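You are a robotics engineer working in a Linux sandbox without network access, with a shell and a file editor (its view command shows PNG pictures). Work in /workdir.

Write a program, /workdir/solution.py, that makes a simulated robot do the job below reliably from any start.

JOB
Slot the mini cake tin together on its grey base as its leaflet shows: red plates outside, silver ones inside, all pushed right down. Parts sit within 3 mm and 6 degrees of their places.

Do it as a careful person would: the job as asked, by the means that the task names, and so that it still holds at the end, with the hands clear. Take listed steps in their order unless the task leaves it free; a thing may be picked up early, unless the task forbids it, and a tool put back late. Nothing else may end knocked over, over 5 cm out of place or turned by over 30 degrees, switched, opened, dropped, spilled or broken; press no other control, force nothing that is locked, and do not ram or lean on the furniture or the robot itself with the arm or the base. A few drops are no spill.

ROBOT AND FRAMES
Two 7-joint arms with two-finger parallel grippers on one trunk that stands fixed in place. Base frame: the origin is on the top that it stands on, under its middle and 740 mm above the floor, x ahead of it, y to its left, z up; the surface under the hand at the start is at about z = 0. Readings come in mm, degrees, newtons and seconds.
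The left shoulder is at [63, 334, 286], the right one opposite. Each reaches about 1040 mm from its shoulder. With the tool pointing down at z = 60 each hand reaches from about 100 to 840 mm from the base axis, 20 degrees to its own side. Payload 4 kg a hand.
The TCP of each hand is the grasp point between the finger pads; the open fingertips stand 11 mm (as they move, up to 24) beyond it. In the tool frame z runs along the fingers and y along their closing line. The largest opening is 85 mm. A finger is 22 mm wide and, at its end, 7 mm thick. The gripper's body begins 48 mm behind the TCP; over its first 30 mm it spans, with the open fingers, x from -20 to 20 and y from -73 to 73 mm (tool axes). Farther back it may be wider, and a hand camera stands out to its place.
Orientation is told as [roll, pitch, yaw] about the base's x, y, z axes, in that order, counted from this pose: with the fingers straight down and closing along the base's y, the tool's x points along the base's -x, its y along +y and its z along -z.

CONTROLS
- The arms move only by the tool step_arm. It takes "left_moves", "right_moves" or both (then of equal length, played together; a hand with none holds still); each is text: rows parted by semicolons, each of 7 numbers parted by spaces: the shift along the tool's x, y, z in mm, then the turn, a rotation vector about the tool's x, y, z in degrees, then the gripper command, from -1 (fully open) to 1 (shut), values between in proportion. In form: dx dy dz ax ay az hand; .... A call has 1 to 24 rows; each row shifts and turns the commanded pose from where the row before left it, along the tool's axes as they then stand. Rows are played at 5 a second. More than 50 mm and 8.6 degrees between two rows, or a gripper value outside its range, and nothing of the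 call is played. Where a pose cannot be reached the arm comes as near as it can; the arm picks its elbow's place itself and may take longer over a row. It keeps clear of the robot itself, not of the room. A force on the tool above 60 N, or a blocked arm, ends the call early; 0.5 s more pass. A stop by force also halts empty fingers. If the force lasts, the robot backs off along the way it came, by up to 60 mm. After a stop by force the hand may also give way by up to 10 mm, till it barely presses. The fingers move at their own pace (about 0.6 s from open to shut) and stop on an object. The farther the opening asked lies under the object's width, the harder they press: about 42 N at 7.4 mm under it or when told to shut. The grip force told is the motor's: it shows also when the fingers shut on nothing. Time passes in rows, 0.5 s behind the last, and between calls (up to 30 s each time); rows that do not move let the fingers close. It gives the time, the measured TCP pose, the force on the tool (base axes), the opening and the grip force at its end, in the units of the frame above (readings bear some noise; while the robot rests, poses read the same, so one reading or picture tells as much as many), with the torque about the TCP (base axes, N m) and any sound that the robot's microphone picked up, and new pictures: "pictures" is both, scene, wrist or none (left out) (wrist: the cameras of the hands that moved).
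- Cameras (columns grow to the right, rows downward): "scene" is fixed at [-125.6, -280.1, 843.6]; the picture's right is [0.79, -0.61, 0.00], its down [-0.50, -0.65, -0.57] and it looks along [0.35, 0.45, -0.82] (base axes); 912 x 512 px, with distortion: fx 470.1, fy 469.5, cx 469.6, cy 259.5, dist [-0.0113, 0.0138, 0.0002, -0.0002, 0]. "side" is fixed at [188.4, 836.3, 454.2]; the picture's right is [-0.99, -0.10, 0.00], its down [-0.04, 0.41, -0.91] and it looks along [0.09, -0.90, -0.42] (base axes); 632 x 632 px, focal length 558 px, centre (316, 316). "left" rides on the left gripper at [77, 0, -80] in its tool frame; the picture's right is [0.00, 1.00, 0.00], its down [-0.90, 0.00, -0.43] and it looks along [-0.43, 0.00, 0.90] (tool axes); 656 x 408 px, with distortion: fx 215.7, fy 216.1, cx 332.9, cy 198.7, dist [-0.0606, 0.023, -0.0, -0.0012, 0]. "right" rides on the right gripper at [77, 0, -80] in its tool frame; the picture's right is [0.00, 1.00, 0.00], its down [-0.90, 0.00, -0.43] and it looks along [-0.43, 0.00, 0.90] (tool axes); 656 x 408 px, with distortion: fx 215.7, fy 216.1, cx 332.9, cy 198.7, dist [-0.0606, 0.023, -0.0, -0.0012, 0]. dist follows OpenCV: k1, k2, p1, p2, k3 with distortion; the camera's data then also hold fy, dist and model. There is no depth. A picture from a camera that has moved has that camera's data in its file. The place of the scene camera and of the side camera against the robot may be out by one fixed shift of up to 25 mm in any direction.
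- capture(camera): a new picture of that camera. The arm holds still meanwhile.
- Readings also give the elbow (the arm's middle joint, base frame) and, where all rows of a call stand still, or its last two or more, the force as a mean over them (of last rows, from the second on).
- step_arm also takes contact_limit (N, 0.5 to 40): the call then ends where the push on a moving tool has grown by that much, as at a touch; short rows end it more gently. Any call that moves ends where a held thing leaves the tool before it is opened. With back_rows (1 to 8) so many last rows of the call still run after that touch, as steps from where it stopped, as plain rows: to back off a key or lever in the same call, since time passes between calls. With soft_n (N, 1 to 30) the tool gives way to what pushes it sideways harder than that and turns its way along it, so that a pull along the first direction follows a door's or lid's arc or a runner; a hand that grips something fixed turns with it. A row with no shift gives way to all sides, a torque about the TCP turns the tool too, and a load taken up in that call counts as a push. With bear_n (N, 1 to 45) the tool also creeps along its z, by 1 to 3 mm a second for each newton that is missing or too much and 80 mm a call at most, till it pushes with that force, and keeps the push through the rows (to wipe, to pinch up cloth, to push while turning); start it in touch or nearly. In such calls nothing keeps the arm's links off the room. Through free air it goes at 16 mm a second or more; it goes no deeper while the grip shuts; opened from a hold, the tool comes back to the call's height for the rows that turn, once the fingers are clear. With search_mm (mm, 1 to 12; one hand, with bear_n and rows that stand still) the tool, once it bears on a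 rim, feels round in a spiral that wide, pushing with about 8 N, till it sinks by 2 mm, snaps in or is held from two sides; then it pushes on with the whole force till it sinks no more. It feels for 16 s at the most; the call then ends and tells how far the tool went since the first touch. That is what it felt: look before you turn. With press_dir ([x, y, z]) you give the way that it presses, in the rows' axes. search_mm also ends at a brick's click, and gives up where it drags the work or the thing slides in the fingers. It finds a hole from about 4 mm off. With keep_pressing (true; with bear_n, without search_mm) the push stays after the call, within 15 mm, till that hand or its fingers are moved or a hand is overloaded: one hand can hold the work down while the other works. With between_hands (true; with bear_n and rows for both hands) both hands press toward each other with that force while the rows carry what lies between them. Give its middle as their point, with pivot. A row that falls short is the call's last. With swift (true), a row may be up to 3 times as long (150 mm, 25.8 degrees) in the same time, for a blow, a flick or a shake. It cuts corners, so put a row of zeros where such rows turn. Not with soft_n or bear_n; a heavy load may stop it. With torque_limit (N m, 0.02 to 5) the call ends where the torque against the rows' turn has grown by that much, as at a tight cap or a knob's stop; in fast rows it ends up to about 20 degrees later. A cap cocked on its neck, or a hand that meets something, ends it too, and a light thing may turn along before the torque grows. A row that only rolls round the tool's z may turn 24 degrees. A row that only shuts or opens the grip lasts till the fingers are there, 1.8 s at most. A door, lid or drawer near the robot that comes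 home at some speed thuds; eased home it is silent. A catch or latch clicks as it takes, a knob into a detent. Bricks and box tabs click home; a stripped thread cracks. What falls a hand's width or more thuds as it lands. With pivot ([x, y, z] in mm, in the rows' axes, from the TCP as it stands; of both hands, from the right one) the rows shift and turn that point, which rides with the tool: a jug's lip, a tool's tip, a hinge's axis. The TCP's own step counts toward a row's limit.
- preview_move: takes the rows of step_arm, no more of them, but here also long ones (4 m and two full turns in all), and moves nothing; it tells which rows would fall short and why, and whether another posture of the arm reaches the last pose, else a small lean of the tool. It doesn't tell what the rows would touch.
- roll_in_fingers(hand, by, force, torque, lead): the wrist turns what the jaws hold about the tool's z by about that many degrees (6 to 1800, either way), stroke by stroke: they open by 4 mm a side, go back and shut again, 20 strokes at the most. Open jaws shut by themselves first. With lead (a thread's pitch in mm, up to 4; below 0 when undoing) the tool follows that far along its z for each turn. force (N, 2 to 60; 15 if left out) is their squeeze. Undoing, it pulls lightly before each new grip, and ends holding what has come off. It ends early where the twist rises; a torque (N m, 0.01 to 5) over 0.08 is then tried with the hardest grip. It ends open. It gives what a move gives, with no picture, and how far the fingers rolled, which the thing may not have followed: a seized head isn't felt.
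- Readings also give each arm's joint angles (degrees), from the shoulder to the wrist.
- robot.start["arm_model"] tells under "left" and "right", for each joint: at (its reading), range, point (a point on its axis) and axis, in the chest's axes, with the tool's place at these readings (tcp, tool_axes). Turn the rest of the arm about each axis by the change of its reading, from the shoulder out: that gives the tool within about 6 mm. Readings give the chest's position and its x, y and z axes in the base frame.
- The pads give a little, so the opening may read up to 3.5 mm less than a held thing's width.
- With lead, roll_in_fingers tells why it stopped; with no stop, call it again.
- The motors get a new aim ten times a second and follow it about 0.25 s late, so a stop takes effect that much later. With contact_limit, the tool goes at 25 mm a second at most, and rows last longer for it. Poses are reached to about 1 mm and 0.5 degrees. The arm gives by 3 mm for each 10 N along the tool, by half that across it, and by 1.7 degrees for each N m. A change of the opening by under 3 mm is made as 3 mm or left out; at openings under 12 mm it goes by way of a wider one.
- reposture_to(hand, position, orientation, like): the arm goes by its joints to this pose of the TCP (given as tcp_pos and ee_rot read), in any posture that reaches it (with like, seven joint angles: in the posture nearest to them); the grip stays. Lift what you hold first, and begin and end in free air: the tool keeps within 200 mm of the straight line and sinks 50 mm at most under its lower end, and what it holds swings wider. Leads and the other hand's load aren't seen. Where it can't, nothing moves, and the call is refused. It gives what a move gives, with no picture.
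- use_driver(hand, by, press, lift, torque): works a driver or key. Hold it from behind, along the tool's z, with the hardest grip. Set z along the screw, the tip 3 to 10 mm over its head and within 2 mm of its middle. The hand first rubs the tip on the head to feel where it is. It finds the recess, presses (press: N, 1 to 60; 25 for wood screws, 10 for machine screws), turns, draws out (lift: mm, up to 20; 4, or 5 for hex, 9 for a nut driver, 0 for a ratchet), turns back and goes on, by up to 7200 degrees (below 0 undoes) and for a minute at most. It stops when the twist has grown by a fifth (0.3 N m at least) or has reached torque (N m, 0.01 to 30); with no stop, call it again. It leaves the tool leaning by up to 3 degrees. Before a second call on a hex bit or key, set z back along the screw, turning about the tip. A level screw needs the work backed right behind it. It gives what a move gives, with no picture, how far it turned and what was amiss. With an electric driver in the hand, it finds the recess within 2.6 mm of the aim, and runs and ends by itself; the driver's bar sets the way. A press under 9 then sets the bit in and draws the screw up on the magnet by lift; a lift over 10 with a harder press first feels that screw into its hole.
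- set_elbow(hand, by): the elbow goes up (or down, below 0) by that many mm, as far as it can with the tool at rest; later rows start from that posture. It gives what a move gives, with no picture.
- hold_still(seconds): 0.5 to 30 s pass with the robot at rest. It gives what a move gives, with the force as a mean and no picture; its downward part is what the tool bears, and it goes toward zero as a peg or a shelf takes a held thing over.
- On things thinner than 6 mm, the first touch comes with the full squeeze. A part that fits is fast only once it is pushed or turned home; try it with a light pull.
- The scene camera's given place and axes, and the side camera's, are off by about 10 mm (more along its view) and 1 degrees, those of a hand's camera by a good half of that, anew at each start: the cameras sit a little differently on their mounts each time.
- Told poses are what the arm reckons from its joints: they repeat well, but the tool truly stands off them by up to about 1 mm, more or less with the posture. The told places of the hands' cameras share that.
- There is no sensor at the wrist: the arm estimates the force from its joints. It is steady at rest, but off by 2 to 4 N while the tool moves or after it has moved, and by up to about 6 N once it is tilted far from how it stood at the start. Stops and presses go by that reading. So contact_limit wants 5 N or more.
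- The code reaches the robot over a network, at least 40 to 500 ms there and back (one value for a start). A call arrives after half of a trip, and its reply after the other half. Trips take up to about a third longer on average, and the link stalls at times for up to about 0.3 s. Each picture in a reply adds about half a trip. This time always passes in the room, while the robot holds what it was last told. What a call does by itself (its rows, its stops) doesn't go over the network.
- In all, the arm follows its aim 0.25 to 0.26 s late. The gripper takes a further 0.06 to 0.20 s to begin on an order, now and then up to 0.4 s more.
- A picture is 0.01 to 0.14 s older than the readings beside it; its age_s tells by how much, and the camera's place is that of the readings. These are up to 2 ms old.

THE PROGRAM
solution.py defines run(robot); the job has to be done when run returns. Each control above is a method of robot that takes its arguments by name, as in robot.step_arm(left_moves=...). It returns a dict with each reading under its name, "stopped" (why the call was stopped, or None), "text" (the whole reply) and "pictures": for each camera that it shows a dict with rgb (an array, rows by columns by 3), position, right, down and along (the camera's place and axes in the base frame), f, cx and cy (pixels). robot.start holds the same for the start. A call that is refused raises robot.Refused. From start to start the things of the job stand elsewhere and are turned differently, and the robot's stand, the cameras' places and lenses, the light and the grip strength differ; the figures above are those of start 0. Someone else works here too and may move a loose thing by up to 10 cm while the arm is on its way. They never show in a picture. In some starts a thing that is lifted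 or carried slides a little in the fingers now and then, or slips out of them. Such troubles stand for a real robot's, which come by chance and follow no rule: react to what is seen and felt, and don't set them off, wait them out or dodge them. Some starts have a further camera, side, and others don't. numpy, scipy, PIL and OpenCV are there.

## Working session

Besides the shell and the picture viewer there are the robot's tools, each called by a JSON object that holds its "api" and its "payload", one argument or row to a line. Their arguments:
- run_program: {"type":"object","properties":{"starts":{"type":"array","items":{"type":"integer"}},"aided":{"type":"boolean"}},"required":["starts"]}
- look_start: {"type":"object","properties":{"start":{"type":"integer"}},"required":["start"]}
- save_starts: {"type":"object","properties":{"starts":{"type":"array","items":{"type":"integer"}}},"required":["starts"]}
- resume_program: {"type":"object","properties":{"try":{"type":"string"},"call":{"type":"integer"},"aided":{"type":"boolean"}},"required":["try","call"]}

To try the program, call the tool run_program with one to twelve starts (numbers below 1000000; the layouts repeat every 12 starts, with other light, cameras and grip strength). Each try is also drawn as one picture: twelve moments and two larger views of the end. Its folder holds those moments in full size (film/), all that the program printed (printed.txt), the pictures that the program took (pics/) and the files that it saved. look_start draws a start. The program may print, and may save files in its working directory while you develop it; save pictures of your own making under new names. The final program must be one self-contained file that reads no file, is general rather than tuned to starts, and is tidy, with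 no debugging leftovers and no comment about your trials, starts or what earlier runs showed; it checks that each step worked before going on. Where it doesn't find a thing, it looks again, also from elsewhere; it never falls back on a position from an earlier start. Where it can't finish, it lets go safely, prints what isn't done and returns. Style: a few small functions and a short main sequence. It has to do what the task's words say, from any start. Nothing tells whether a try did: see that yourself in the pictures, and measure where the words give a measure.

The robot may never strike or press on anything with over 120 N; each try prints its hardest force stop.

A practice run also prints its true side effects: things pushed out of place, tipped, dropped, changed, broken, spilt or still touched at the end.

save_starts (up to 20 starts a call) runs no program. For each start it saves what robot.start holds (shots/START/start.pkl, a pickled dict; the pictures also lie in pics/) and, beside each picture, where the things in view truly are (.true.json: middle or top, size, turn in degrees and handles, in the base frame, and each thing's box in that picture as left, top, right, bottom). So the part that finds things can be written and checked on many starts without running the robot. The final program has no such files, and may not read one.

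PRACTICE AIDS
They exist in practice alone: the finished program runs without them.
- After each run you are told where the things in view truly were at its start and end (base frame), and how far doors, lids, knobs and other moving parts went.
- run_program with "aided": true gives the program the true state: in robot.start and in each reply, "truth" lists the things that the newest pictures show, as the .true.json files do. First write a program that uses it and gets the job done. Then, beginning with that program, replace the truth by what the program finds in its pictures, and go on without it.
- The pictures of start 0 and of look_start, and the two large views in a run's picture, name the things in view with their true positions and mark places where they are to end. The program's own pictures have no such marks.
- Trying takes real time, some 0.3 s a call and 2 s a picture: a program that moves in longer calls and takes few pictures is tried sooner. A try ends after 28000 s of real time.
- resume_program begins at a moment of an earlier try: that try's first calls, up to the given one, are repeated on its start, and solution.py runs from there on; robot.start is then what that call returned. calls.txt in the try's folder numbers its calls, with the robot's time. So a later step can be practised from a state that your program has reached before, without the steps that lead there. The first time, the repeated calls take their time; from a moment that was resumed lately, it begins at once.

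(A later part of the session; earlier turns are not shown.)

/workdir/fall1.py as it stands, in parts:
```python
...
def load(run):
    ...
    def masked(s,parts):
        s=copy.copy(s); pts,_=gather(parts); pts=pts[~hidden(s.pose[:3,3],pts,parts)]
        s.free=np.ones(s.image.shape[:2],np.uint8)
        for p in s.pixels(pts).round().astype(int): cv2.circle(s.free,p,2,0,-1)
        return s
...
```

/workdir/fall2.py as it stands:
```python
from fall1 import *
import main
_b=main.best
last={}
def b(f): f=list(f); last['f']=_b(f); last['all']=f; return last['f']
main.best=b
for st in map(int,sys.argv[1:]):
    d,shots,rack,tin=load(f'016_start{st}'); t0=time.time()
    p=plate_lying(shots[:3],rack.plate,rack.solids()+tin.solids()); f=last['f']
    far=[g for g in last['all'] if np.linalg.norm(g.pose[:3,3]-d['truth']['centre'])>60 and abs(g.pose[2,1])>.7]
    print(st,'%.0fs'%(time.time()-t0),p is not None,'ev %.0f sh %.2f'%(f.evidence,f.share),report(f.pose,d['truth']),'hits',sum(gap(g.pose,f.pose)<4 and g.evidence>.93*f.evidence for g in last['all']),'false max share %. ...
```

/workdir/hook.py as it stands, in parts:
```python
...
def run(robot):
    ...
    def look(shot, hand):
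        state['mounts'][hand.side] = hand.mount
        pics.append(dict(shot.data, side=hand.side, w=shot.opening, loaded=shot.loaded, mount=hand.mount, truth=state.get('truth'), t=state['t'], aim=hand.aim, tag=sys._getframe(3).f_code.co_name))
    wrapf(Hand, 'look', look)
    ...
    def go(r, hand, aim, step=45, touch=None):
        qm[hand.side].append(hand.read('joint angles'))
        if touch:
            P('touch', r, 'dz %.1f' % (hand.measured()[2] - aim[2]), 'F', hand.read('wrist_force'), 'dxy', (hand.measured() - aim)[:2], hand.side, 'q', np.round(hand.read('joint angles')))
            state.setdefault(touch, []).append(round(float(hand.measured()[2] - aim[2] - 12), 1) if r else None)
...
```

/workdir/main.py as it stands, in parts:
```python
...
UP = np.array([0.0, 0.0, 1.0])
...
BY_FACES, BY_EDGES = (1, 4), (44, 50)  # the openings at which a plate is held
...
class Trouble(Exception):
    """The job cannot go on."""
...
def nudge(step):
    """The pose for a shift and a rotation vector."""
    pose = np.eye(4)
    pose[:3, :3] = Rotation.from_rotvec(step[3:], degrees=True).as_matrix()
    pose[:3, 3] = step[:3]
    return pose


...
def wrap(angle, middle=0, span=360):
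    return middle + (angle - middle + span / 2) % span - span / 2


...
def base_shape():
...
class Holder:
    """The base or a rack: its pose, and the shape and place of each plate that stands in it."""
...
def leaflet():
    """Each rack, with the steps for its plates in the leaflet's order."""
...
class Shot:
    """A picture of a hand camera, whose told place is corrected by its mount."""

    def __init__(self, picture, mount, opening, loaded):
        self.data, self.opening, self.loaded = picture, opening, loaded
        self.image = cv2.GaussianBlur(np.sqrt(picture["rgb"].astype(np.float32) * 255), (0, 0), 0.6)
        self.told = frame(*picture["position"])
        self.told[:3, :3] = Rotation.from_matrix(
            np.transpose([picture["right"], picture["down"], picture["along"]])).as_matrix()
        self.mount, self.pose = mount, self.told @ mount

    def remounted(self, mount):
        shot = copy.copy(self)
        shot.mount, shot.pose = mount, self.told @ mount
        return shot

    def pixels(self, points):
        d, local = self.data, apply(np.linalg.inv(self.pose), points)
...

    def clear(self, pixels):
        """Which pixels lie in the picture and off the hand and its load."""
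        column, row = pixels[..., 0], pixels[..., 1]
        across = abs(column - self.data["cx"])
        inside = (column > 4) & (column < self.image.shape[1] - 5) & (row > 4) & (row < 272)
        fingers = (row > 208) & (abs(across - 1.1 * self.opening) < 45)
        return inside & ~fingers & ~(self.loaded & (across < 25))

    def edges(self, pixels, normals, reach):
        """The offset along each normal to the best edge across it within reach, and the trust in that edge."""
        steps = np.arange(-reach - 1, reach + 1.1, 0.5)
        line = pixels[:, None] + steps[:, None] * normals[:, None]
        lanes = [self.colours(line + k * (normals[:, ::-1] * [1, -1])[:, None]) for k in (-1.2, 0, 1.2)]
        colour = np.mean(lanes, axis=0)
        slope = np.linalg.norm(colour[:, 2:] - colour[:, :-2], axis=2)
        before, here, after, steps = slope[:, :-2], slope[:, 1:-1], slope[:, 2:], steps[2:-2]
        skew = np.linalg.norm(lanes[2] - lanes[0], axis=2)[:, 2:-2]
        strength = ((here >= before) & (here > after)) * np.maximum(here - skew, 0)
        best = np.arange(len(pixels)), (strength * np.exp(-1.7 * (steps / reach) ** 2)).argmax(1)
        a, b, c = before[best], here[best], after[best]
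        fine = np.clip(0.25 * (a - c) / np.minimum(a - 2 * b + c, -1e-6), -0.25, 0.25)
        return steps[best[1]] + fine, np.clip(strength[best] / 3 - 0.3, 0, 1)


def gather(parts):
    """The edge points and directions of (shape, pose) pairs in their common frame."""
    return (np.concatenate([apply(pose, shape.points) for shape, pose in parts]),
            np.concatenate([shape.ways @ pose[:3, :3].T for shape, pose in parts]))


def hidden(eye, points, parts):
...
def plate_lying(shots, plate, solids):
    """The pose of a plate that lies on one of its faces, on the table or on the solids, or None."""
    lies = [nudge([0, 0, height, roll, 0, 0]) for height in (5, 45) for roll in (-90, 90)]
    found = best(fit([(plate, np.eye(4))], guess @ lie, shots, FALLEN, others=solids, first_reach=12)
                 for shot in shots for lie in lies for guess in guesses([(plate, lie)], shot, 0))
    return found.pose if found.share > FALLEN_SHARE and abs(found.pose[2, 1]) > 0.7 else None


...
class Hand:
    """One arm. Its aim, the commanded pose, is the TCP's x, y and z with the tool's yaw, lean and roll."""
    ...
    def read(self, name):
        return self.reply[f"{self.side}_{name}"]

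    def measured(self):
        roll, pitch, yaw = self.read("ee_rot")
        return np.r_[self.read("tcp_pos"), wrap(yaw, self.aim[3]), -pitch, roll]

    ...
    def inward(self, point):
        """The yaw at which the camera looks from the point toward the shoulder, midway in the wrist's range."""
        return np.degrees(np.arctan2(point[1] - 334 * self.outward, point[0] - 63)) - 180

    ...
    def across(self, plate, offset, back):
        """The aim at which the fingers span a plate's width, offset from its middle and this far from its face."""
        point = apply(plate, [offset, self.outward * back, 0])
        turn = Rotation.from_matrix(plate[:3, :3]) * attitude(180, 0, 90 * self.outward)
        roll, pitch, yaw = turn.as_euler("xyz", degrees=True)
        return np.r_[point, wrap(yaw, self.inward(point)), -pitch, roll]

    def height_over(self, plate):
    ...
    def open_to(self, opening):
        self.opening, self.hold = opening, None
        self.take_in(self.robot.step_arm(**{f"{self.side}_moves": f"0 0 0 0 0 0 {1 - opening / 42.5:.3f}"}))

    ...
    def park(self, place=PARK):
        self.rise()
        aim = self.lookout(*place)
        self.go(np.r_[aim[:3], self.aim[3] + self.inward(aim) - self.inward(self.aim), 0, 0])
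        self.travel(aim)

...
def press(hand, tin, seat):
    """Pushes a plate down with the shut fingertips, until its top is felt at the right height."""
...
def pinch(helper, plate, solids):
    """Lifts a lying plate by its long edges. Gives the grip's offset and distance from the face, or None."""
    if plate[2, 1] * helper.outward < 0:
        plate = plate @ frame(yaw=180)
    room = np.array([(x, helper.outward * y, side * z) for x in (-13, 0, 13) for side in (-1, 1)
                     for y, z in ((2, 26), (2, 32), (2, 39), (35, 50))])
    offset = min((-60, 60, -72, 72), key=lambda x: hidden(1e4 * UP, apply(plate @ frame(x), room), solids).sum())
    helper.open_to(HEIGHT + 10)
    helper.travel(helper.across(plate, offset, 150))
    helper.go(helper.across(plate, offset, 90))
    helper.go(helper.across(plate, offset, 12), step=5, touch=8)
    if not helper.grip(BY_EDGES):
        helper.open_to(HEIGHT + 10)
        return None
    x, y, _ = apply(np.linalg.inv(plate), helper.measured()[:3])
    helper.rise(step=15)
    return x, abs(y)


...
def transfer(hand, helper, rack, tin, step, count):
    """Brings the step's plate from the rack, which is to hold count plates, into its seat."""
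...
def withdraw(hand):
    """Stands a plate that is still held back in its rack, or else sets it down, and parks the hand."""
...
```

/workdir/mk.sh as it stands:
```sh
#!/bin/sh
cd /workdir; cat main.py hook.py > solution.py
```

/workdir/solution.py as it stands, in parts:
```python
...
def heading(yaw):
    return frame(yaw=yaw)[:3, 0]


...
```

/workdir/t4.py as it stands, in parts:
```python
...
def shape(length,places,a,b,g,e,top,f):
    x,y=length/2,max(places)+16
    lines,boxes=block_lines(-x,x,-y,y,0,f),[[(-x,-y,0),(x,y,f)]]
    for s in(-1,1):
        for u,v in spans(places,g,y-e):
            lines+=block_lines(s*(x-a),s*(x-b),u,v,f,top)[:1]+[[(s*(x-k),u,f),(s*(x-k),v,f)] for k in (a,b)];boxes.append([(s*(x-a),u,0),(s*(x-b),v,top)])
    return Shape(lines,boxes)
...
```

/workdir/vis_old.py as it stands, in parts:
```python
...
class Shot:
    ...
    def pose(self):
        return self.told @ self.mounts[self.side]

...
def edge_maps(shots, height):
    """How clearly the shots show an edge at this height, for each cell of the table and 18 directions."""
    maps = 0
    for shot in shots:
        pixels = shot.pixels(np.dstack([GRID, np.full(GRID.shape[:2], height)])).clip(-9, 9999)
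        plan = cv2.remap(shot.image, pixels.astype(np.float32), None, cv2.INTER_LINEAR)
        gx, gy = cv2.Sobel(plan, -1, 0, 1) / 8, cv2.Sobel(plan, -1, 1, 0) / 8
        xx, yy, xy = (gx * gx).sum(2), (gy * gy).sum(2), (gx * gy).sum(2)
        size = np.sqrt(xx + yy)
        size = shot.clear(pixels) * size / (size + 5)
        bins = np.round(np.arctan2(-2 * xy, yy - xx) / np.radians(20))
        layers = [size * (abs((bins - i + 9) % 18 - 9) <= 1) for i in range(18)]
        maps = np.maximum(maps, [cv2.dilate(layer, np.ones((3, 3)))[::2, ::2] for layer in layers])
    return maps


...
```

```bash
cd /workdir && python3 - <<'E'
s=open('main.py').read()
def rep(a,b,n=1):
    global s
    assert s.count(a)==n,(a,s.count(a))
    s=s.replace(a,b)
rep('''    """A picture of a hand camera, whose told place is corrected by its mount."""

    def __init__(self, picture, mount, opening, loaded):
        self.data, self.opening, self.loaded = picture, opening, loaded
''','''    """A picture of a hand camera, whose told place is corrected by its mount. The hand and its load are masked."""

    def __init__(self, picture, mount, opening, loaded):
        self.data = picture
''')
rep('''        self.mount, self.pose = mount, self.told @ mount

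''','''        self.mount, self.pose = mount, self.told @ mount
        row, column = np.indices(self.image.shape[:2])
        across = abs(column - picture["cx"])
        inside = (column > 4) & (column < column.max() - 4) & (row > 4) & (row < 272)
        fingers = (row > 208) & (abs(across - 1.1 * opening) < 45)
        self.unmasked = (inside & ~fingers & ~(loaded & (across < 25))).astype(np.uint8)

''')
i=s.index('    def clear(self, pixels):'); j=s.index('    def edges(')
s=s[:i]+'''    def clear(self, pixels):
        return cv2.remap(self.unmasked, pixels[None].astype(np.float32).squeeze(0).reshape(-1, pixels.shape[-2], 2),
                         None, cv2.INTER_NEAREST).reshape(pixels.shape[:-1]) > 0

    def mask(self, parts):
        """Leaves the visible edges of these parts out of all later fits."""
        points = gather(parts)[0]
        for pixel in self.pixels(points[~hidden(self.pose[:3, 3], points, parts)]).round().astype(int):
            cv2.circle(self.unmasked, pixel, 2, 0, cv2.FILLED)

'''+s[j:]
i=s.index('    def clear(self, pixels):'); j=s.index('    def mask(')
s=s[:i]+'''    def clear(self, pixels):
        column, row = np.moveaxis(pixels.round().astype(int), -1, 0)
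        rows, columns = self.unmasked.shape
        return self.unmasked[row.clip(0, rows - 1), column.clip(0, columns - 1)] > 0

'''+s[j:]
rep('''    lies = [nudge(''','''    for shot in shots:
        shot.mask(solids)
    lies = [nudge(''')
open('main.py','w').write(s)
h=open('hook.py').read()
h=h.replace("w=shot.opening, loaded=shot.loaded","w=hand.read('gripper_width'), loaded=bool(hand.hold)")
open('hook.py','w').write(h)
E
cat > resumeD.py <<'E'

def _run(robot):
    name = open('/workdir/which.txt').read().strip()
    d = pickle.load(open(f'/workdir/runs/{name}/drop.pkl', 'rb'))
    plan = leaflet(); long, short = plan
    rack = long if d['kind'] == 'long' else short
    rack.pose = d['rack'][0]; rack.plates = {y: (rack.plate, p) for y, p in d['rack'][1].items()}
    tin = Holder('base', base_shape()); tin.pose = d['tin'][0]
    tin.plates = {k: ((long if k.startswith('long') else short).plate, p) for k, p in d['tin'][1].items()}
    H = {s: Hand(robot, s) for s in ('left', 'right')}
    for s, h in H.items(): h.mount = d['mounts'][s]; h.aim[3] = wrap(h.aim[3], h.inward(h.aim))
    hand, helper = H[d['side']], H['left' if d['side'] == 'right' else 'right']
    hand.rack = rack
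    steps = [s for s in plan[rack] if s.name not in tin.plates]
    def snap(tag, *cams):
        for c in cams: cv2.imwrite(f'snap_{tag}_{c}.png', robot.capture(camera=c)['pictures'][c]['rgb'][:, :, ::-1])
    g = Hand.grip
    def grip(self, hold):
        r = g(self, hold)
        if hold == BY_EDGES: snap('pinch', self.side, 'scene')
        elif helper.hold: snap('meet', 'left', 'right', 'scene')
        return r
    Hand.grip = grip
    try:
        transfer(hand, helper, rack, tin, steps[0], len(steps)); press(hand, tin, steps[0].seat); hand.park(); print('RECOVERED')
    except (Trouble, robot.Refused) as t:
        print('Stopped', str(t)[:300]); withdraw(H['left']); withdraw(H['right'])
E
export OMP_NUM_THREADS=1 OPENBLAS_NUM_THREADS=1; (python3 fall2.py 24 25 26 27 28 29 > o1.txt &  python3 fall2.py 30 31 32 33 34 35 > o2.txt; wait); cat o1.txt o2.txt | cut -c1-120; ./mk.sh; cat resumeD.py >> solution.py; echo 016_start28 > which.txt
```

```text
24 12s False ev 179 sh 0.29 err [  5.2 223.4 -33.6] yaw -19.9 tilt 93/0 hits 1 false max share 0.32
25 13s True ev 331 sh 0.84 err [-0.1 -1.   0.9] yaw -0.1 tilt 89/90 hits 5 false max share 0.27
26 11s True ev 433 sh 0.76 err [1.  1.5 0.5] yaw -0.1 tilt 99/98 hits 6 false max share 0.45
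27 13s False ev 93 sh 0.38 err [-24.5   0.2  23.2] yaw -0.0 tilt 92/0 hits 1 false max share 0.27
28 12s True ev 504 sh 0.84 err [-0.2  0.9  0. ] yaw -0.2 tilt 90/90 hits 5 false max share 0.54
29 14s False ev 117 sh 0.31 err [ -32.5 -292.9  -13.4] yaw 80.5 tilt 95/19 hits 2 false max share 0.31
30 12s True ev 323 sh 0.77 err [-0.3 -2.3 -0.5] yaw 0.2 tilt 91/90 hits 5 false max share 0.18
31 11s True ev 247 sh 0.62 err [-0.9  0.2 -0.6] yaw 0.3 tilt 56/57 hits 3 false max share 0.27
32 11s True ev 394 sh 0.85 err [-1.3 -0.1  1.3] yaw -0.4 tilt 91/90 hits 6 false max share 0.31
33 11s True ev 397 sh 0.80 err [ 1.9 -0.7 -0.5] yaw -0.6 tilt 88/89 hits 7 false max share 0.41
34 13s True ev 332 sh 0.67 err [ 0.2 -0.4  1. ] yaw 0.3 tilt 90/90 hits 6 false max share 0.39
35 14s True ev 437 sh 0.81 err [-1.3  0.6 -0. ] yaw 0.6 tilt 95/96 hits 8 false max share 0.44
```

{"api": "resume_program", "payload": {
  "try": "016_start28",
  "call": 105,
  "aided": true
}}

```text
start 28: the program ran to its end; ended at 780 s after 224 calls; force stops 0; side effects: none; picture: runs/017_start28/film.png
truly, at the start (base frame, mm): cake tin base middle [292.0, 91.0, 13.0], turned 154.0 degrees; long tin side middle [303.0, 375.0, 32.0], turned 4.0 degrees; long tin divider middle [301.0, 409.0, 32.0], turned 4.0 degrees; long tin divider middle [308.0, 307.0, 32.0], turned 4.0 degrees; long tin side middle [305.0, 341.0, 32.0], turned 4.0 degrees; short tin side middle [372.0, -152.0, 32.0], turned -6.0 degrees; short tin divider middle [365.0, -220.0, 32.0], turned -6.0 degrees; short tin divider middle [375.0, -118.0, 32.0], turned -6.0 degrees; short tin divider middle [369.0, -186.0, 32.0], turned -6.0 degrees; short tin side middle [378.0, -85.0, 32.0], turned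 -6.0 degrees; mini cake tin leaflet middle [602.0, 64.0, 133.0], turned -91.0 degrees; short plate rack middle [372.0, -152.0, 12.0], turned -6.0 degrees; long plate rack middle [304.0, 358.0, 12.0], turned 4.0 degrees; pusher middle [320.0, -345.0, 42.0], turned -90.0 degrees; pusher block middle [320.0, -380.0, 16.0], turned -90.0 degrees; pusher middle [321.0, -416.0, 42.0], turned -90.0 degrees
truly, at the end (base frame, mm): cake tin base middle [292.0, 91.0, 13.0], turned 154.0 degrees; long tin side middle [310.0, 262.0, 1.0], turned -6.0 degrees; long tin divider middle [302.0, 113.0, 28.0], turned -26.0 degrees; long tin divider middle [280.0, 68.0, 28.0], turned -26.0 degrees; long tin side middle [259.0, 24.0, 28.0], turned -26.0 degrees; short tin side middle [372.0, -152.0, 32.0], turned -6.0 degrees; short tin divider middle [365.0, -220.0, 32.0], turned -6.0 degrees; short tin divider middle [375.0, -118.0, 32.0], turned -6.0 degrees; short tin divider middle [369.0, -186.0, 32.0], turned -6.0 degrees; short tin side middle [378.0, -85.0, 32.0], turned -6.0 degrees; pusher middle [320.0, -345.0, 42.0], turned -90.0 degrees; pusher middle [321.0, -416.0, 42.0], turned -90.0 degrees; pusher block middle [320.0, -380.0, 16.0], turned -90.0 degrees; push pop tube middle [230.0, -335.0, 33.0], turned -90.0 degrees; long plate rack middle [303.0, 368.0, 12.0], turned 5.0 degrees; push pop tube middle [230.0, -420.0, 33.0], turned -90.0 degrees
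Stopped the long red plate at 75 mm could not be brought to its seat
240s LYING (array([307.8, 243.8,   0.9]), -11, np.float64(1.0)) share 0.84
280s MISSED (44, 50) 0.0
283s PINCH None
310s LYING (array([310.2, 259.6,   1.6]), -7, np.float64(1.0)) share 0.84
348s MISSED (44, 50) 0.0
350s PINCH None
378s LYING (array([310.1, 263.9,   1.1]), -4, np.float64(1.0)) share 0.84
416s MISSED (44, 50) 0.0
418s PINCH None
446s LYING (array([310.1, 263.8,   1.4]), -4, np.float64(1.0)) share 0.85
486s MISSED (44, 50) 0.0
488s PINCH None
517s LYING (array([310.1, 263.7,   1.3]), -4, np.float64(1.0)) share 0.85
554s MISSED (44, 50) 0.0
556s PINCH None
584s LYING (array([310.1, 263.8,   1.3]), -4, np.float64(1.0)) share 0.84
620s MISSED (44, 50) 0.0
623s PINCH None
651s LYING (array([310.3, 263.9,   1.6]), -5, np.float64(1.0)) share 0.83
687s MISSED (44, 50) 0.0
690s PINCH None
718s LYING (array([310.7, 266.1,   1. ]), -4, np.float64(1.0)) share 0.85
755s MISSED (44, 50) 0.0
757s PINCH None
t=780 fakes=0 pics=48 ins=None press=None grasp=[]
```

```bash
cd /workdir && grep -A4 "LYING" runs/017_start28/log.txt | head -14 | cut -c1-190; python3 - <<'E'
import cv2,numpy as np
a=cv2.imread('runs/017_start28/snap_pinch_right.png'); b=cv2.imread('runs/017_start28/snap_pinch_scene.png')
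cv2.imwrite('tmp.png',np.hstack([cv2.resize(a[150:408,200:470],None,fx=1.985,fy=1.985)[:512],b]))
E
```

```text
 240.1 !! LYING (array([307.8, 243.8,   0.9]), -11, np.float64(1.0)) share 0.84
 278.5 touch True dz 6.3 F [-0.3, -0.7, 1.2] dxy [-0.1  0.5] right q [ 63.  61.   4.  59.  -4.  60. 110.]
 280.0 grip False 0.0 18.0 [-0.9, -3.3, 7.6]
 280.0 !! MISSED (44, 50) 0.0
 282.6 !! PINCH None
--
 310.3 !! LYING (array([310.2, 259.6,   1.6]), -7, np.float64(1.0)) share 0.84
 345.9 touch True dz 5.6 F [0.0, -2.4, 1.3] dxy [-0.2  1. ] right q [ 68.  65.  16.  53. -16.  65. 120.]
 347.7 grip False 0.0 18.3 [0.5, -1.8, 6.8]
 347.7 !! MISSED (44, 50) 0.0
 349.9 !! PINCH None
--
 377.5 !! LYING (array([310.1, 263.9,   1.1]), -4, np.float64(1.0)) share 0.84
 414.2 touch True dz 23.7 F [-0.6, -0.5, 1.1] dxy [0.5 0.3] right q [ 66.  64.  11.  49. -10.  67. 119.]
```

View /workdir/tmp.png

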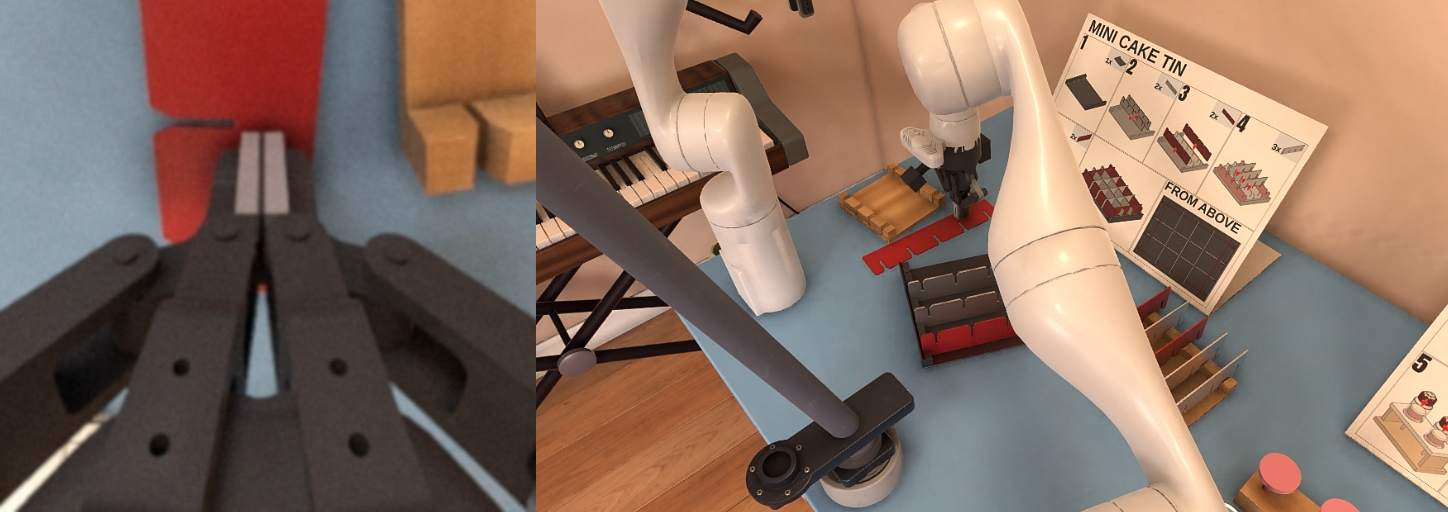

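```bash
cd /workdir && python3 - <<'E'
s=open('main.py').read()
def rep(a,b,n=1):
    global s
    assert s.count(a)==n,(a,s.count(a))
    s=s.replace(a,b)
rep('''        roll, pitch, yaw = turn.as_euler("xyz", degrees=True)
''','''        roll, pitch, yaw = turn.as_euler("xyz", degrees=True)
        roll, pitch = (angle * (abs(angle) > 3) for angle in (roll, pitch))
''')
rep('''    helper.go(helper.across(plate, offset, 12), step=5, touch=8)
''','''    if helper.go(helper.across(plate, offset, 12), step=5, touch=8):
        helper.go(np.r_[helper.aim[:3] - 3 * UP, helper.across(plate, offset, 12)[3:]])
''')
open('main.py','w').write(s)
h=open('hook.py').read()
h=h.replace("hand.side, 'q',","hand.side, hand.read('gripper_width'), hand.measured()[2:], 'q',")
open('hook.py','w').write(h)
r=open('resumeD.py').read()
r=r.replace("    Hand.grip = grip\n","""    Hand.grip = grip
    rt = retrieve; n = [0]
    def retr(*a):
        n[0] += 1
        if n[0] > 2: raise Trouble('dev limit')
        return rt(*a)
    globals()['retrieve'] = retr
""")
open('resumeD.py','w').write(r)
E
./mk.sh; cat resumeD.py >> solution.py
```

```text
(no output)
```

{"api": "resume_program", "payload": {
  "try": "016_start28",
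  "call": 105,
  "aided": true
}}

```text
start 28: the program ran to its end; ended at 379 s after 70 calls; force stops 0; side effects: none; picture: runs/018_start28/film.png
truly, at the start (base frame, mm): cake tin base middle [292.0, 91.0, 13.0], turned 154.0 degrees; long tin side middle [303.0, 375.0, 32.0], turned 4.0 degrees; long tin divider middle [301.0, 409.0, 32.0], turned 4.0 degrees; long tin divider middle [308.0, 307.0, 32.0], turned 4.0 degrees; long tin side middle [305.0, 341.0, 32.0], turned 4.0 degrees; short tin side middle [372.0, -152.0, 32.0], turned -6.0 degrees; short tin divider middle [365.0, -220.0, 32.0], turned -6.0 degrees; short tin divider middle [375.0, -118.0, 32.0], turned -6.0 degrees; short tin divider middle [369.0, -186.0, 32.0], turned -6.0 degrees; short tin side middle [378.0, -85.0, 32.0], turned -6.0 degrees; mini cake tin leaflet middle [602.0, 64.0, 133.0], turned -91.0 degrees; short plate rack middle [372.0, -152.0, 12.0], turned -6.0 degrees; long plate rack middle [304.0, 358.0, 12.0], turned 4.0 degrees; pusher middle [320.0, -345.0, 42.0], turned -90.0 degrees; pusher block middle [320.0, -380.0, 16.0], turned -90.0 degrees; pusher middle [321.0, -416.0, 42.0], turned -90.0 degrees
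truly, at the end (base frame, mm): cake tin base middle [292.0, 91.0, 13.0], turned 154.0 degrees; long tin side middle [311.0, 255.0, 1.0], turned -10.0 degrees; long tin divider middle [302.0, 113.0, 28.0], turned -26.0 degrees; long tin divider middle [280.0, 68.0, 28.0], turned -26.0 degrees; long tin side middle [259.0, 24.0, 28.0], turned -26.0 degrees; short tin side middle [372.0, -152.0, 32.0], turned -6.0 degrees; short tin divider middle [365.0, -220.0, 32.0], turned -6.0 degrees; short tin divider middle [375.0, -118.0, 32.0], turned -6.0 degrees; short tin divider middle [369.0, -186.0, 32.0], turned -6.0 degrees; short tin side middle [378.0, -85.0, 32.0], turned -6.0 degrees; pusher middle [320.0, -345.0, 42.0], turned -90.0 degrees; pusher middle [321.0, -416.0, 42.0], turned -90.0 degrees; pusher block middle [320.0, -380.0, 16.0], turned -90.0 degrees; push pop tube middle [230.0, -335.0, 33.0], turned -90.0 degrees; long plate rack middle [304.0, 363.0, 12.0], turned 4.0 degrees; push pop tube middle [230.0, -420.0, 33.0], turned -90.0 degrees
Stopped dev limit
240s LYING (array([307.9, 243.8,   0.4]), -11, np.float64(1.0)) share 0.84
278s MISSED (44, 50) 0.0
280s PINCH None
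307s LYING (array([309.3, 250.6,   0.9]), -10, np.float64(1.0)) share 0.84
345s MISSED (44, 50) 0.0
348s PINCH None
t=378 fakes=0 pics=15 ins=None press=None grasp=[]
```

```bash
cd /workdir && grep -A3 "LYING" runs/018_start28/log.txt | head -4 | cut -c1-190; sed -n '112,128p' runs/018_start28/calls.txt | tr '\n' ';'; head -3 runs/018_start28/calls.txt
cat > exp1.py <<'E'

def _run(robot):
    h = Hand(robot, 'right'); h.aim[3] = wrap(h.aim[3], h.inward(h.aim)); h.opening = 58
    print('start', h.aim, h.read('gripper_width'))
    ims = []
    def st(tag):
        ims.append(robot.capture(camera='right')['pictures']['right']['rgb'][150:260, 233:433, ::-1])
        print(tag, h.measured(), 'w', h.read('gripper_width'), 'g', h.read('grip_force'), 'F', h.read('wrist_force'), 'T', h.read('torque'))
    a = h.aim.copy(); a[4:] = 0
    a[2] = 12; h.go(a, step=5, touch=8); st('touch')
    b = h.aim.copy(); b[3:] = a[3:]; b[2] -= 3; h.go(b); st('push')
    for o in (54, 50, 46, 40):
        h.open_to(o); st(o)
    cv2.imwrite('/workdir/tmp.png', cv2.resize(np.vstack([np.hstack(ims[:3]), np.hstack(ims[3:])]), None, fx=2.4, fy=2.4, interpolation=cv2.INTER_CUBIC))
E
./mk.sh; cat exp1.py >> solution.py
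```

```text
 239.7 !! LYING (array([307.9, 243.8,   0.4]), -11, np.float64(1.0)) share 0.84
 271.1 touch True dz 6.7 F [-1.0, -1.2, 1.4] dxy [-0.2  0.7] right 57.7 [ 19.2 -10.8   0.1   0. ] q [ 68.  62.  17.  59. -17.  61. 117.]
 277.7 grip False 0.0 1.7 [-0.4, -2.2, 12.3]
 277.7 !! MISSED (44, 50) 0.0
112 234.9 s reposture_to;113 235.1 s capture;114 236.8 s reposture_to;115 237.0 s capture;116 239.7 s reposture_to;117 239.8 s capture;118 249.7 s step_arm;119 252.9 s step_arm;120 258.4 s reposture_to;121 259.7 s step_arm;122 265.8 s reposture_to;123 267.0 s step_arm;124 271.1 s step_arm;125 272.1 s step_arm;126 277.7 s step_arm;127 277.9 s capture;128 278.1 s capture;1 1.5 s step_arm
2 5.5 s step_arm
3 12.9 s reposture_to
```

{"api": "resume_program", "payload": {
  "try": "018_start28",
  "call": 123,
  "aided": true
}}

```text
start 28: the program ran to its end; ended at 277 s after 9 calls; force stops 0; side effects: tin long is still touched; picture: runs/019_start28/film.png
truly, at the start (base frame, mm): cake tin base middle [292.0, 91.0, 13.0], turned 154.0 degrees; long tin side middle [303.0, 375.0, 32.0], turned 4.0 degrees; long tin divider middle [301.0, 409.0, 32.0], turned 4.0 degrees; long tin divider middle [308.0, 307.0, 32.0], turned 4.0 degrees; long tin side middle [305.0, 341.0, 32.0], turned 4.0 degrees; short tin side middle [372.0, -152.0, 32.0], turned -6.0 degrees; short tin divider middle [365.0, -220.0, 32.0], turned -6.0 degrees; short tin divider middle [375.0, -118.0, 32.0], turned -6.0 degrees; short tin divider middle [369.0, -186.0, 32.0], turned -6.0 degrees; short tin side middle [378.0, -85.0, 32.0], turned -6.0 degrees; mini cake tin leaflet middle [602.0, 64.0, 133.0], turned -91.0 degrees; short plate rack middle [372.0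, -152.0, 12.0], turned -6.0 degrees; long plate rack middle [304.0, 358.0, 12.0], turned 4.0 degrees; pusher middle [320.0, -345.0, 42.0], turned -90.0 degrees; pusher block middle [320.0, -380.0, 16.0], turned -90.0 degrees; pusher middle [321.0, -416.0, 42.0], turned -90.0 degrees
truly, at the end (base frame, mm): cake tin base middle [292.0, 91.0, 13.0], turned 154.0 degrees; long tin side middle [308.0, 243.0, 1.0], turned -11.0 degrees; long tin divider middle [302.0, 113.0, 28.0], turned -26.0 degrees; long tin divider middle [280.0, 68.0, 28.0], turned -26.0 degrees; long tin side middle [259.0, 24.0, 28.0], turned -26.0 degrees; short tin side middle [372.0, -152.0, 32.0], turned -6.0 degrees; short tin divider middle [365.0, -220.0, 32.0], turned -6.0 degrees; short tin divider middle [375.0, -118.0, 32.0], turned -6.0 degrees; short tin divider middle [369.0, -186.0, 32.0], turned -6.0 degrees; short tin side middle [378.0, -85.0, 32.0], turned -6.0 degrees; long plate rack middle [304.0, 362.0, 12.0], turned 4.0 degrees; mini cake tin leaflet middle [602.0, 64.0, 133.0], turned -91.0 degrees; short plate rack middle [372.0, -152.0, 12.0], turned -6.0 degrees
start [366.9 232.2  90.1 -11.3   0.1  -0.1] 57.7
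touch [366.8 233.4  19.1 -11.3   0.1   0. ] w 57.7 g 0.1 F [-1.4, -1.1, 1.4] T [0.05, 0.03, 0.18]
push [367.  233.6  19.  -11.3   0.1   0. ] w 58.0 g 1.3 F [-2.0, -2.3, 4.8] T [-0.01, 0.07, 0.17]
54 [367.1 233.7  20.2 -11.3  -0.    0. ] w 52.0 g 1.8 F [-2.7, -2.6, 6.5] T [0.03, -0.03, 0.04]
50 [367.3 234.   20.4 -11.3   0.1   0.1] w 50.7 g 1.7 F [-0.8, -1.8, 6.8] T [-0.12, 0.08, 0.01]
Traceback (most recent call last):
  File "solution.py", line 849, in run
    try: _run(R())
         ~~~~^^^^^
  File "solution.py", line 867, in _run
    h.open_to(o); st(o)
    ~~~~~~~~~^^^
  File "solution.py", line 491, in open_to
    self.take_in(self.robot.step_arm(**{f"{self.side}_moves": f"0 0 0 0 0 0 {1 - opening / 42.5:.3f}"}))
    ~~~~~~~~~~~~^^^^^^^^^^^^^^^^^^^^^^^^^^^^^^^^^^^^^^^^^^^^^^^^^^^^^^^^^^^^^^^^^^^^^^^^^^^^^^^^^^^^^^^^
  File "solution.py", line 782, in g
    try: r = f(*a, **k)
             ~^^^^^^^^^
  File "solution.py", line 468, in take_in
    raise Trouble(f"the {self.side} arm stopped: {short}")
<run_path>.Trouble: the right arm stopped: stopped in row 1 (right hand): the held thing left the tool; the commanded pose is now the measured one

t=277 fakes=0 pics=0 ins=None press=None grasp=[]
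```

View /workdir/tmp.png

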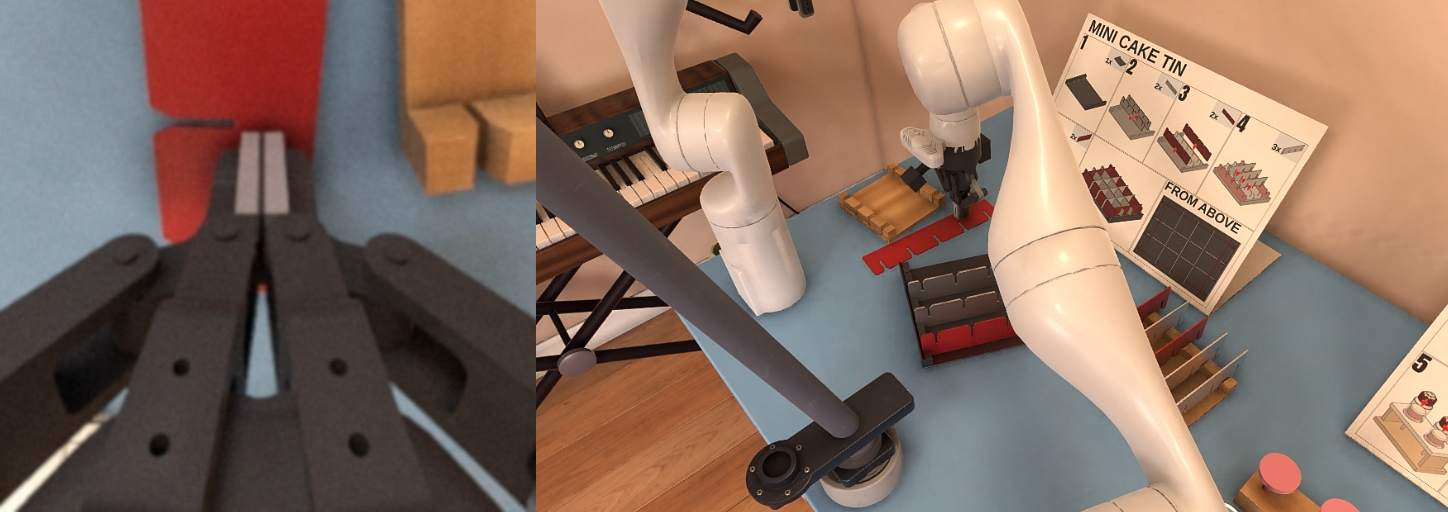

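```bash
cd /workdir && ls runs/019_start28/pics | tail -8 | tr '\n' ' '; python3 - <<'E'
import cv2,numpy as np,glob
f=sorted(glob.glob('runs/019_start28/pics/*right.png'))[-4:]
ims=[cv2.imread(x)[170:280,233:433] for x in f]
cv2.imwrite('tmp.png',cv2.resize(np.vstack([np.hstack(ims[:2]),np.hstack(ims[2:])]),None,fx=3,fy=3,interpolation=cv2.INTER_CUBIC))
E
```

```text
157_right.json 157_right.png 159_right.json 159_right.png 161_right.json 161_right.png 163_right.json 163_right.png 
```

View /workdir/tmp.png

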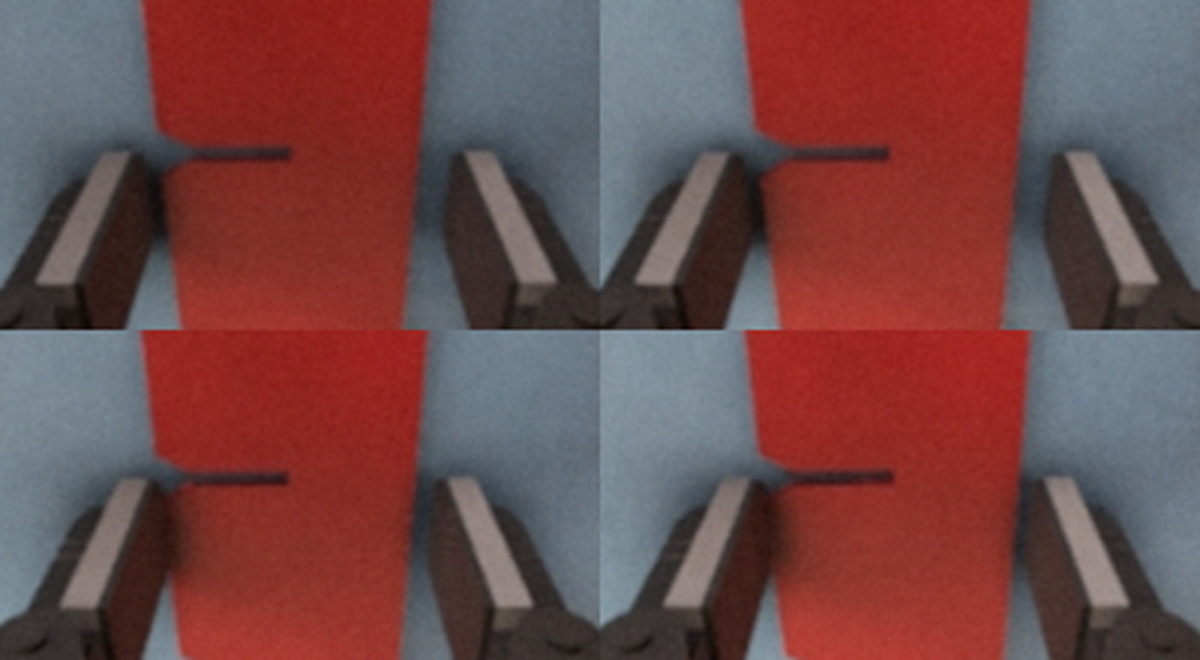

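```bash
cd /workdir && cat > exp1.py <<'E'

def _run(robot):
    h = Hand(robot, 'right'); h.aim[3] = wrap(h.aim[3], h.inward(h.aim)); h.opening = 58
    def T(f, *a, **k):
        try: return f(*a, **k)
        except Trouble as t: print('   stop', str(t)[40:90])
    def st(tag): return f"{tag}: z {h.measured()[2]:.1f} w {h.read('gripper_width')} g {h.read('grip_force')} Fz {h.read('wrist_force')[2]}"
    a = h.aim.copy(); a[4:] = 0; a[1] += 1
    for push, o in ((3, 46.5), (6, 46.5), (6, 44), (10, 44), (0, 46.5), (10, 40)):
        a[2] = 12; h.go(a, step=5, touch=8)
        b = a.copy(); b[2] = h.aim[2] - push; h.go(b); s = st('push')
        T(h.open_to, o); s += ' | ' + st('shut')
        b[2] = 28; T(h.go, b, step=3); s += ' | ' + st('lift')
        im = robot.capture(camera='right')['pictures']['right']['rgb'][150:280, 233:433, ::-1]; ims.append(im)
        print(push, o, s)
        b[2] = 22; T(h.go, b, step=3); T(h.open_to, 58); b[2] = 28; T(h.go, b)
    cv2.imwrite('/workdir/tmp.png', cv2.resize(np.vstack([np.hstack(ims[:3]), np.hstack(ims[3:])]), None, fx=2, fy=2, interpolation=cv2.INTER_CUBIC))
ims = []
E
./mk.sh; cat exp1.py >> solution.py
```

```text
(no output)
```

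{"api": "resume_program", "payload": {
  "try": "018_start28",
  "call": 123,
  "aided": true
}}

```text
start 28: the program ran to its end; ended at 329 s after 48 calls; force stops 0; side effects: none; picture: runs/020_start28/film.png
truly, at the start (base frame, mm): cake tin base middle [292.0, 91.0, 13.0], turned 154.0 degrees; long tin side middle [303.0, 375.0, 32.0], turned 4.0 degrees; long tin divider middle [301.0, 409.0, 32.0], turned 4.0 degrees; long tin divider middle [308.0, 307.0, 32.0], turned 4.0 degrees; long tin side middle [305.0, 341.0, 32.0], turned 4.0 degrees; short tin side middle [372.0, -152.0, 32.0], turned -6.0 degrees; short tin divider middle [365.0, -220.0, 32.0], turned -6.0 degrees; short tin divider middle [375.0, -118.0, 32.0], turned -6.0 degrees; short tin divider middle [369.0, -186.0, 32.0], turned -6.0 degrees; short tin side middle [378.0, -85.0, 32.0], turned -6.0 degrees; mini cake tin leaflet middle [602.0, 64.0, 133.0], turned -91.0 degrees; short plate rack middle [372.0, -152.0, 12.0], turned -6.0 degrees; long plate rack middle [304.0, 358.0, 12.0], turned 4.0 degrees; pusher middle [320.0, -345.0, 42.0], turned -90.0 degrees; pusher block middle [320.0, -380.0, 16.0], turned -90.0 degrees; pusher middle [321.0, -416.0, 42.0], turned -90.0 degrees
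truly, at the end (base frame, mm): cake tin base middle [292.0, 91.0, 13.0], turned 154.0 degrees; long tin side middle [309.0, 245.0, 1.0], turned -12.0 degrees; long tin divider middle [302.0, 113.0, 28.0], turned -26.0 degrees; long tin divider middle [280.0, 68.0, 28.0], turned -26.0 degrees; long tin side middle [259.0, 24.0, 28.0], turned -26.0 degrees; short tin side middle [372.0, -152.0, 32.0], turned -6.0 degrees; short tin divider middle [365.0, -220.0, 32.0], turned -6.0 degrees; short tin divider middle [375.0, -118.0, 32.0], turned -6.0 degrees; short tin divider middle [369.0, -186.0, 32.0], turned -6.0 degrees; short tin side middle [378.0, -85.0, 32.0], turned -6.0 degrees; long plate rack middle [304.0, 362.0, 12.0], turned 4.0 degrees; mini cake tin leaflet middle [602.0, 64.0, 133.0], turned -91.0 degrees; short plate rack middle [372.0, -152.0, 12.0], turned -6.0 degrees
   stop (right hand): the held thing left the tool; the co
3 46.5 push: z 19.0 w 58.0 g 0.5 Fz 4.0 | shut: z 23.0 w 46.3 g 0.1 Fz 1.5 | lift: z 26.9 w 46.3 g 0.1 Fz -1.0
6 46.5 push: z 19.0 w 59.3 g 2.0 Fz 6.6 | shut: z 21.2 w 47.6 g 3.2 Fz 9.5 | lift: z 24.9 w 46.3 g 0.1 Fz -3.1
   stop (right hand): the held thing left the tool; the co
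6 44 push: z 18.7 w 58.8 g 3.4 Fz 7.9 | shut: z 23.5 w 43.9 g 0.2 Fz -1.5 | lift: z 28.2 w 43.9 g 0.0 Fz -2.4
   stop (right hand): the held thing left the tool; the co
10 44 push: z 19.2 w 56.7 g 3.9 Fz 14.2 | shut: z 22.6 w 44.7 g 0.5 Fz 2.6 | lift: z 26.0 w 43.9 g 0.1 Fz -0.8
0 46.5 push: z 19.2 w 58.0 g 0.4 Fz 0.6 | shut: z 21.5 w 47.6 g 0.7 Fz 3.4 | lift: z 27.5 w 47.3 g 0.1 Fz -2.1
   stop (right hand): the held thing left the tool; the co
10 40 push: z 18.1 w 60.8 g 3.2 Fz 11.4 | shut: z 24.4 w 39.5 g 0.1 Fz -2.2 | lift: z 27.5 w 40.0 g 0.1 Fz -2.4
t=328 fakes=0 pics=0 ins=None press=None grasp=[]
```

View /workdir/tmp.png

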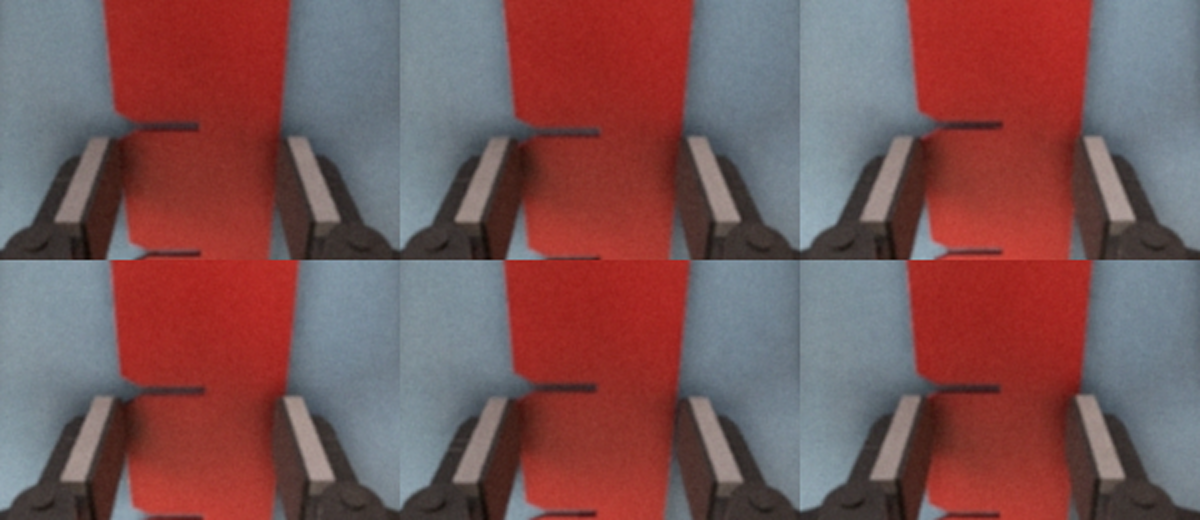

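```bash
cd /workdir; cat > exp1.py <<'E'

def _run(robot):
    h = Hand(robot, 'right'); h.aim[3] = wrap(h.aim[3], h.inward(h.aim)); h.opening = 58
    def T(f, *a, **k):
        try: return f(*a, **k)
        except Trouble as t: print('   stop', str(t)[40:90])
    def st(tag): return f"{tag}: z {h.measured()[2]:.1f} w {h.read('gripper_width')} g {h.read('grip_force')} Fz {h.read('wrist_force')[2]}"
    a = h.aim.copy(); a[4:] = 0; a[1] += 1; a[:3] -= 45 * heading(a[3])
    for lean, push, o in ((-15, 4, 42), (-30, 4, 42), (-45, 4, 42), (-45, 10, 42), (15, 4, 42), (0, 22, 42)):
        a[2] = 45; a[4] = lean; h.go(a)
        a[2] = 10; h.go(a, step=5, touch=8)
        b = a.copy(); b[2] = h.aim[2] - push; h.go(b); s = st('push')
        T(h.open_to, o); s += ' | ' + st('shut')
        b[2] = 33; T(h.go, b, step=3); s += ' | ' + st('lift')
        im = robot.capture(camera='right')['pictures']['right']['rgb'][150:280, 233:433, ::-1]; ims.append(im)
        print(lean, push, o, s)
        b[2] = 24; T(h.go, b, step=3); T(h.open_to, 58); b[2] = 35; T(h.go, b)
    cv2.imwrite('/workdir/tmp.png', cv2.resize(np.vstack([np.hstack(ims[:3]), np.hstack(ims[3:])]), None, fx=2, fy=2, interpolation=cv2.INTER_CUBIC))
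ims = []
E
./mk.sh; cat exp1.py >> solution.py
```

```text
(no output)
```

{"api": "resume_program", "payload": {
  "try": "018_start28",
  "call": 123,
  "aided": true
}}

```text
start 28: the program ran to its end; ended at 342 s after 54 calls; force stops 0; side effects: none; picture: runs/021_start28/film.png
truly, at the start (base frame, mm): cake tin base middle [292.0, 91.0, 13.0], turned 154.0 degrees; long tin side middle [303.0, 375.0, 32.0], turned 4.0 degrees; long tin divider middle [301.0, 409.0, 32.0], turned 4.0 degrees; long tin divider middle [308.0, 307.0, 32.0], turned 4.0 degrees; long tin side middle [305.0, 341.0, 32.0], turned 4.0 degrees; short tin side middle [372.0, -152.0, 32.0], turned -6.0 degrees; short tin divider middle [365.0, -220.0, 32.0], turned -6.0 degrees; short tin divider middle [375.0, -118.0, 32.0], turned -6.0 degrees; short tin divider middle [369.0, -186.0, 32.0], turned -6.0 degrees; short tin side middle [378.0, -85.0, 32.0], turned -6.0 degrees; mini cake tin leaflet middle [602.0, 64.0, 133.0], turned -91.0 degrees; short plate rack middle [372.0, -152.0, 12.0], turned -6.0 degrees; long plate rack middle [304.0, 358.0, 12.0], turned 4.0 degrees; pusher middle [320.0, -345.0, 42.0], turned -90.0 degrees; pusher block middle [320.0, -380.0, 16.0], turned -90.0 degrees; pusher middle [321.0, -416.0, 42.0], turned -90.0 degrees
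truly, at the end (base frame, mm): cake tin base middle [292.0, 91.0, 13.0], turned 154.0 degrees; long tin side middle [303.0, 241.0, 1.0], turned -11.0 degrees; long tin divider middle [302.0, 113.0, 28.0], turned -26.0 degrees; long tin divider middle [280.0, 68.0, 28.0], turned -26.0 degrees; long tin side middle [259.0, 24.0, 28.0], turned -26.0 degrees; short tin side middle [372.0, -152.0, 32.0], turned -6.0 degrees; short tin divider middle [365.0, -220.0, 32.0], turned -6.0 degrees; short tin divider middle [375.0, -118.0, 32.0], turned -6.0 degrees; short tin divider middle [369.0, -186.0, 32.0], turned -6.0 degrees; short tin side middle [378.0, -85.0, 32.0], turned -6.0 degrees; long plate rack middle [304.0, 362.0, 12.0], turned 4.0 degrees; mini cake tin leaflet middle [602.0, 64.0, 133.0], turned -91.0 degrees; short plate rack middle [372.0, -152.0, 12.0], turned -6.0 degrees
-15 4 42 push: z 21.3 w 58.5 g 1.5 Fz 4.5 | shut: z 23.2 w 48.1 g 16.3 Fz 7.7 | lift: z 30.7 w 48.1 g 16.3 Fz -3.0
-30 4 42 push: z 22.0 w 58.5 g 1.5 Fz 5.3 | shut: z 23.8 w 48.1 g 15.5 Fz 6.5 | lift: z 30.3 w 48.1 g 15.7 Fz -3.3
-45 4 42 push: z 21.2 w 58.5 g 0.8 Fz 4.7 | shut: z 22.8 w 48.1 g 16.8 Fz 5.9 | lift: z 30.9 w 48.1 g 16.3 Fz -2.6
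-45 10 42 push: z 20.9 w 59.5 g 2.1 Fz 11.6 | shut: z 22.7 w 48.1 g 16.3 Fz 13.9 | lift: z 27.8 w 48.1 g 15.9 Fz -3.4
15 4 42 push: z 21.1 w 59.3 g 1.8 Fz 6.4 | shut: z 23.1 w 48.1 g 16.1 Fz 7.9 | lift: z 30.9 w 48.1 g 16.4 Fz -2.6
   stop  (right hand): the held thing left the tool; the c
0 22 42 push: z 19.3 w 56.7 g 14.0 Fz 31.6 | shut: z 22.5 w 45.2 g 16.3 Fz 33.7 | lift: z 23.8 w 42.4 g 0.7 Fz -0.1
t=342 fakes=0 pics=0 ins=None press=None grasp=[]
```

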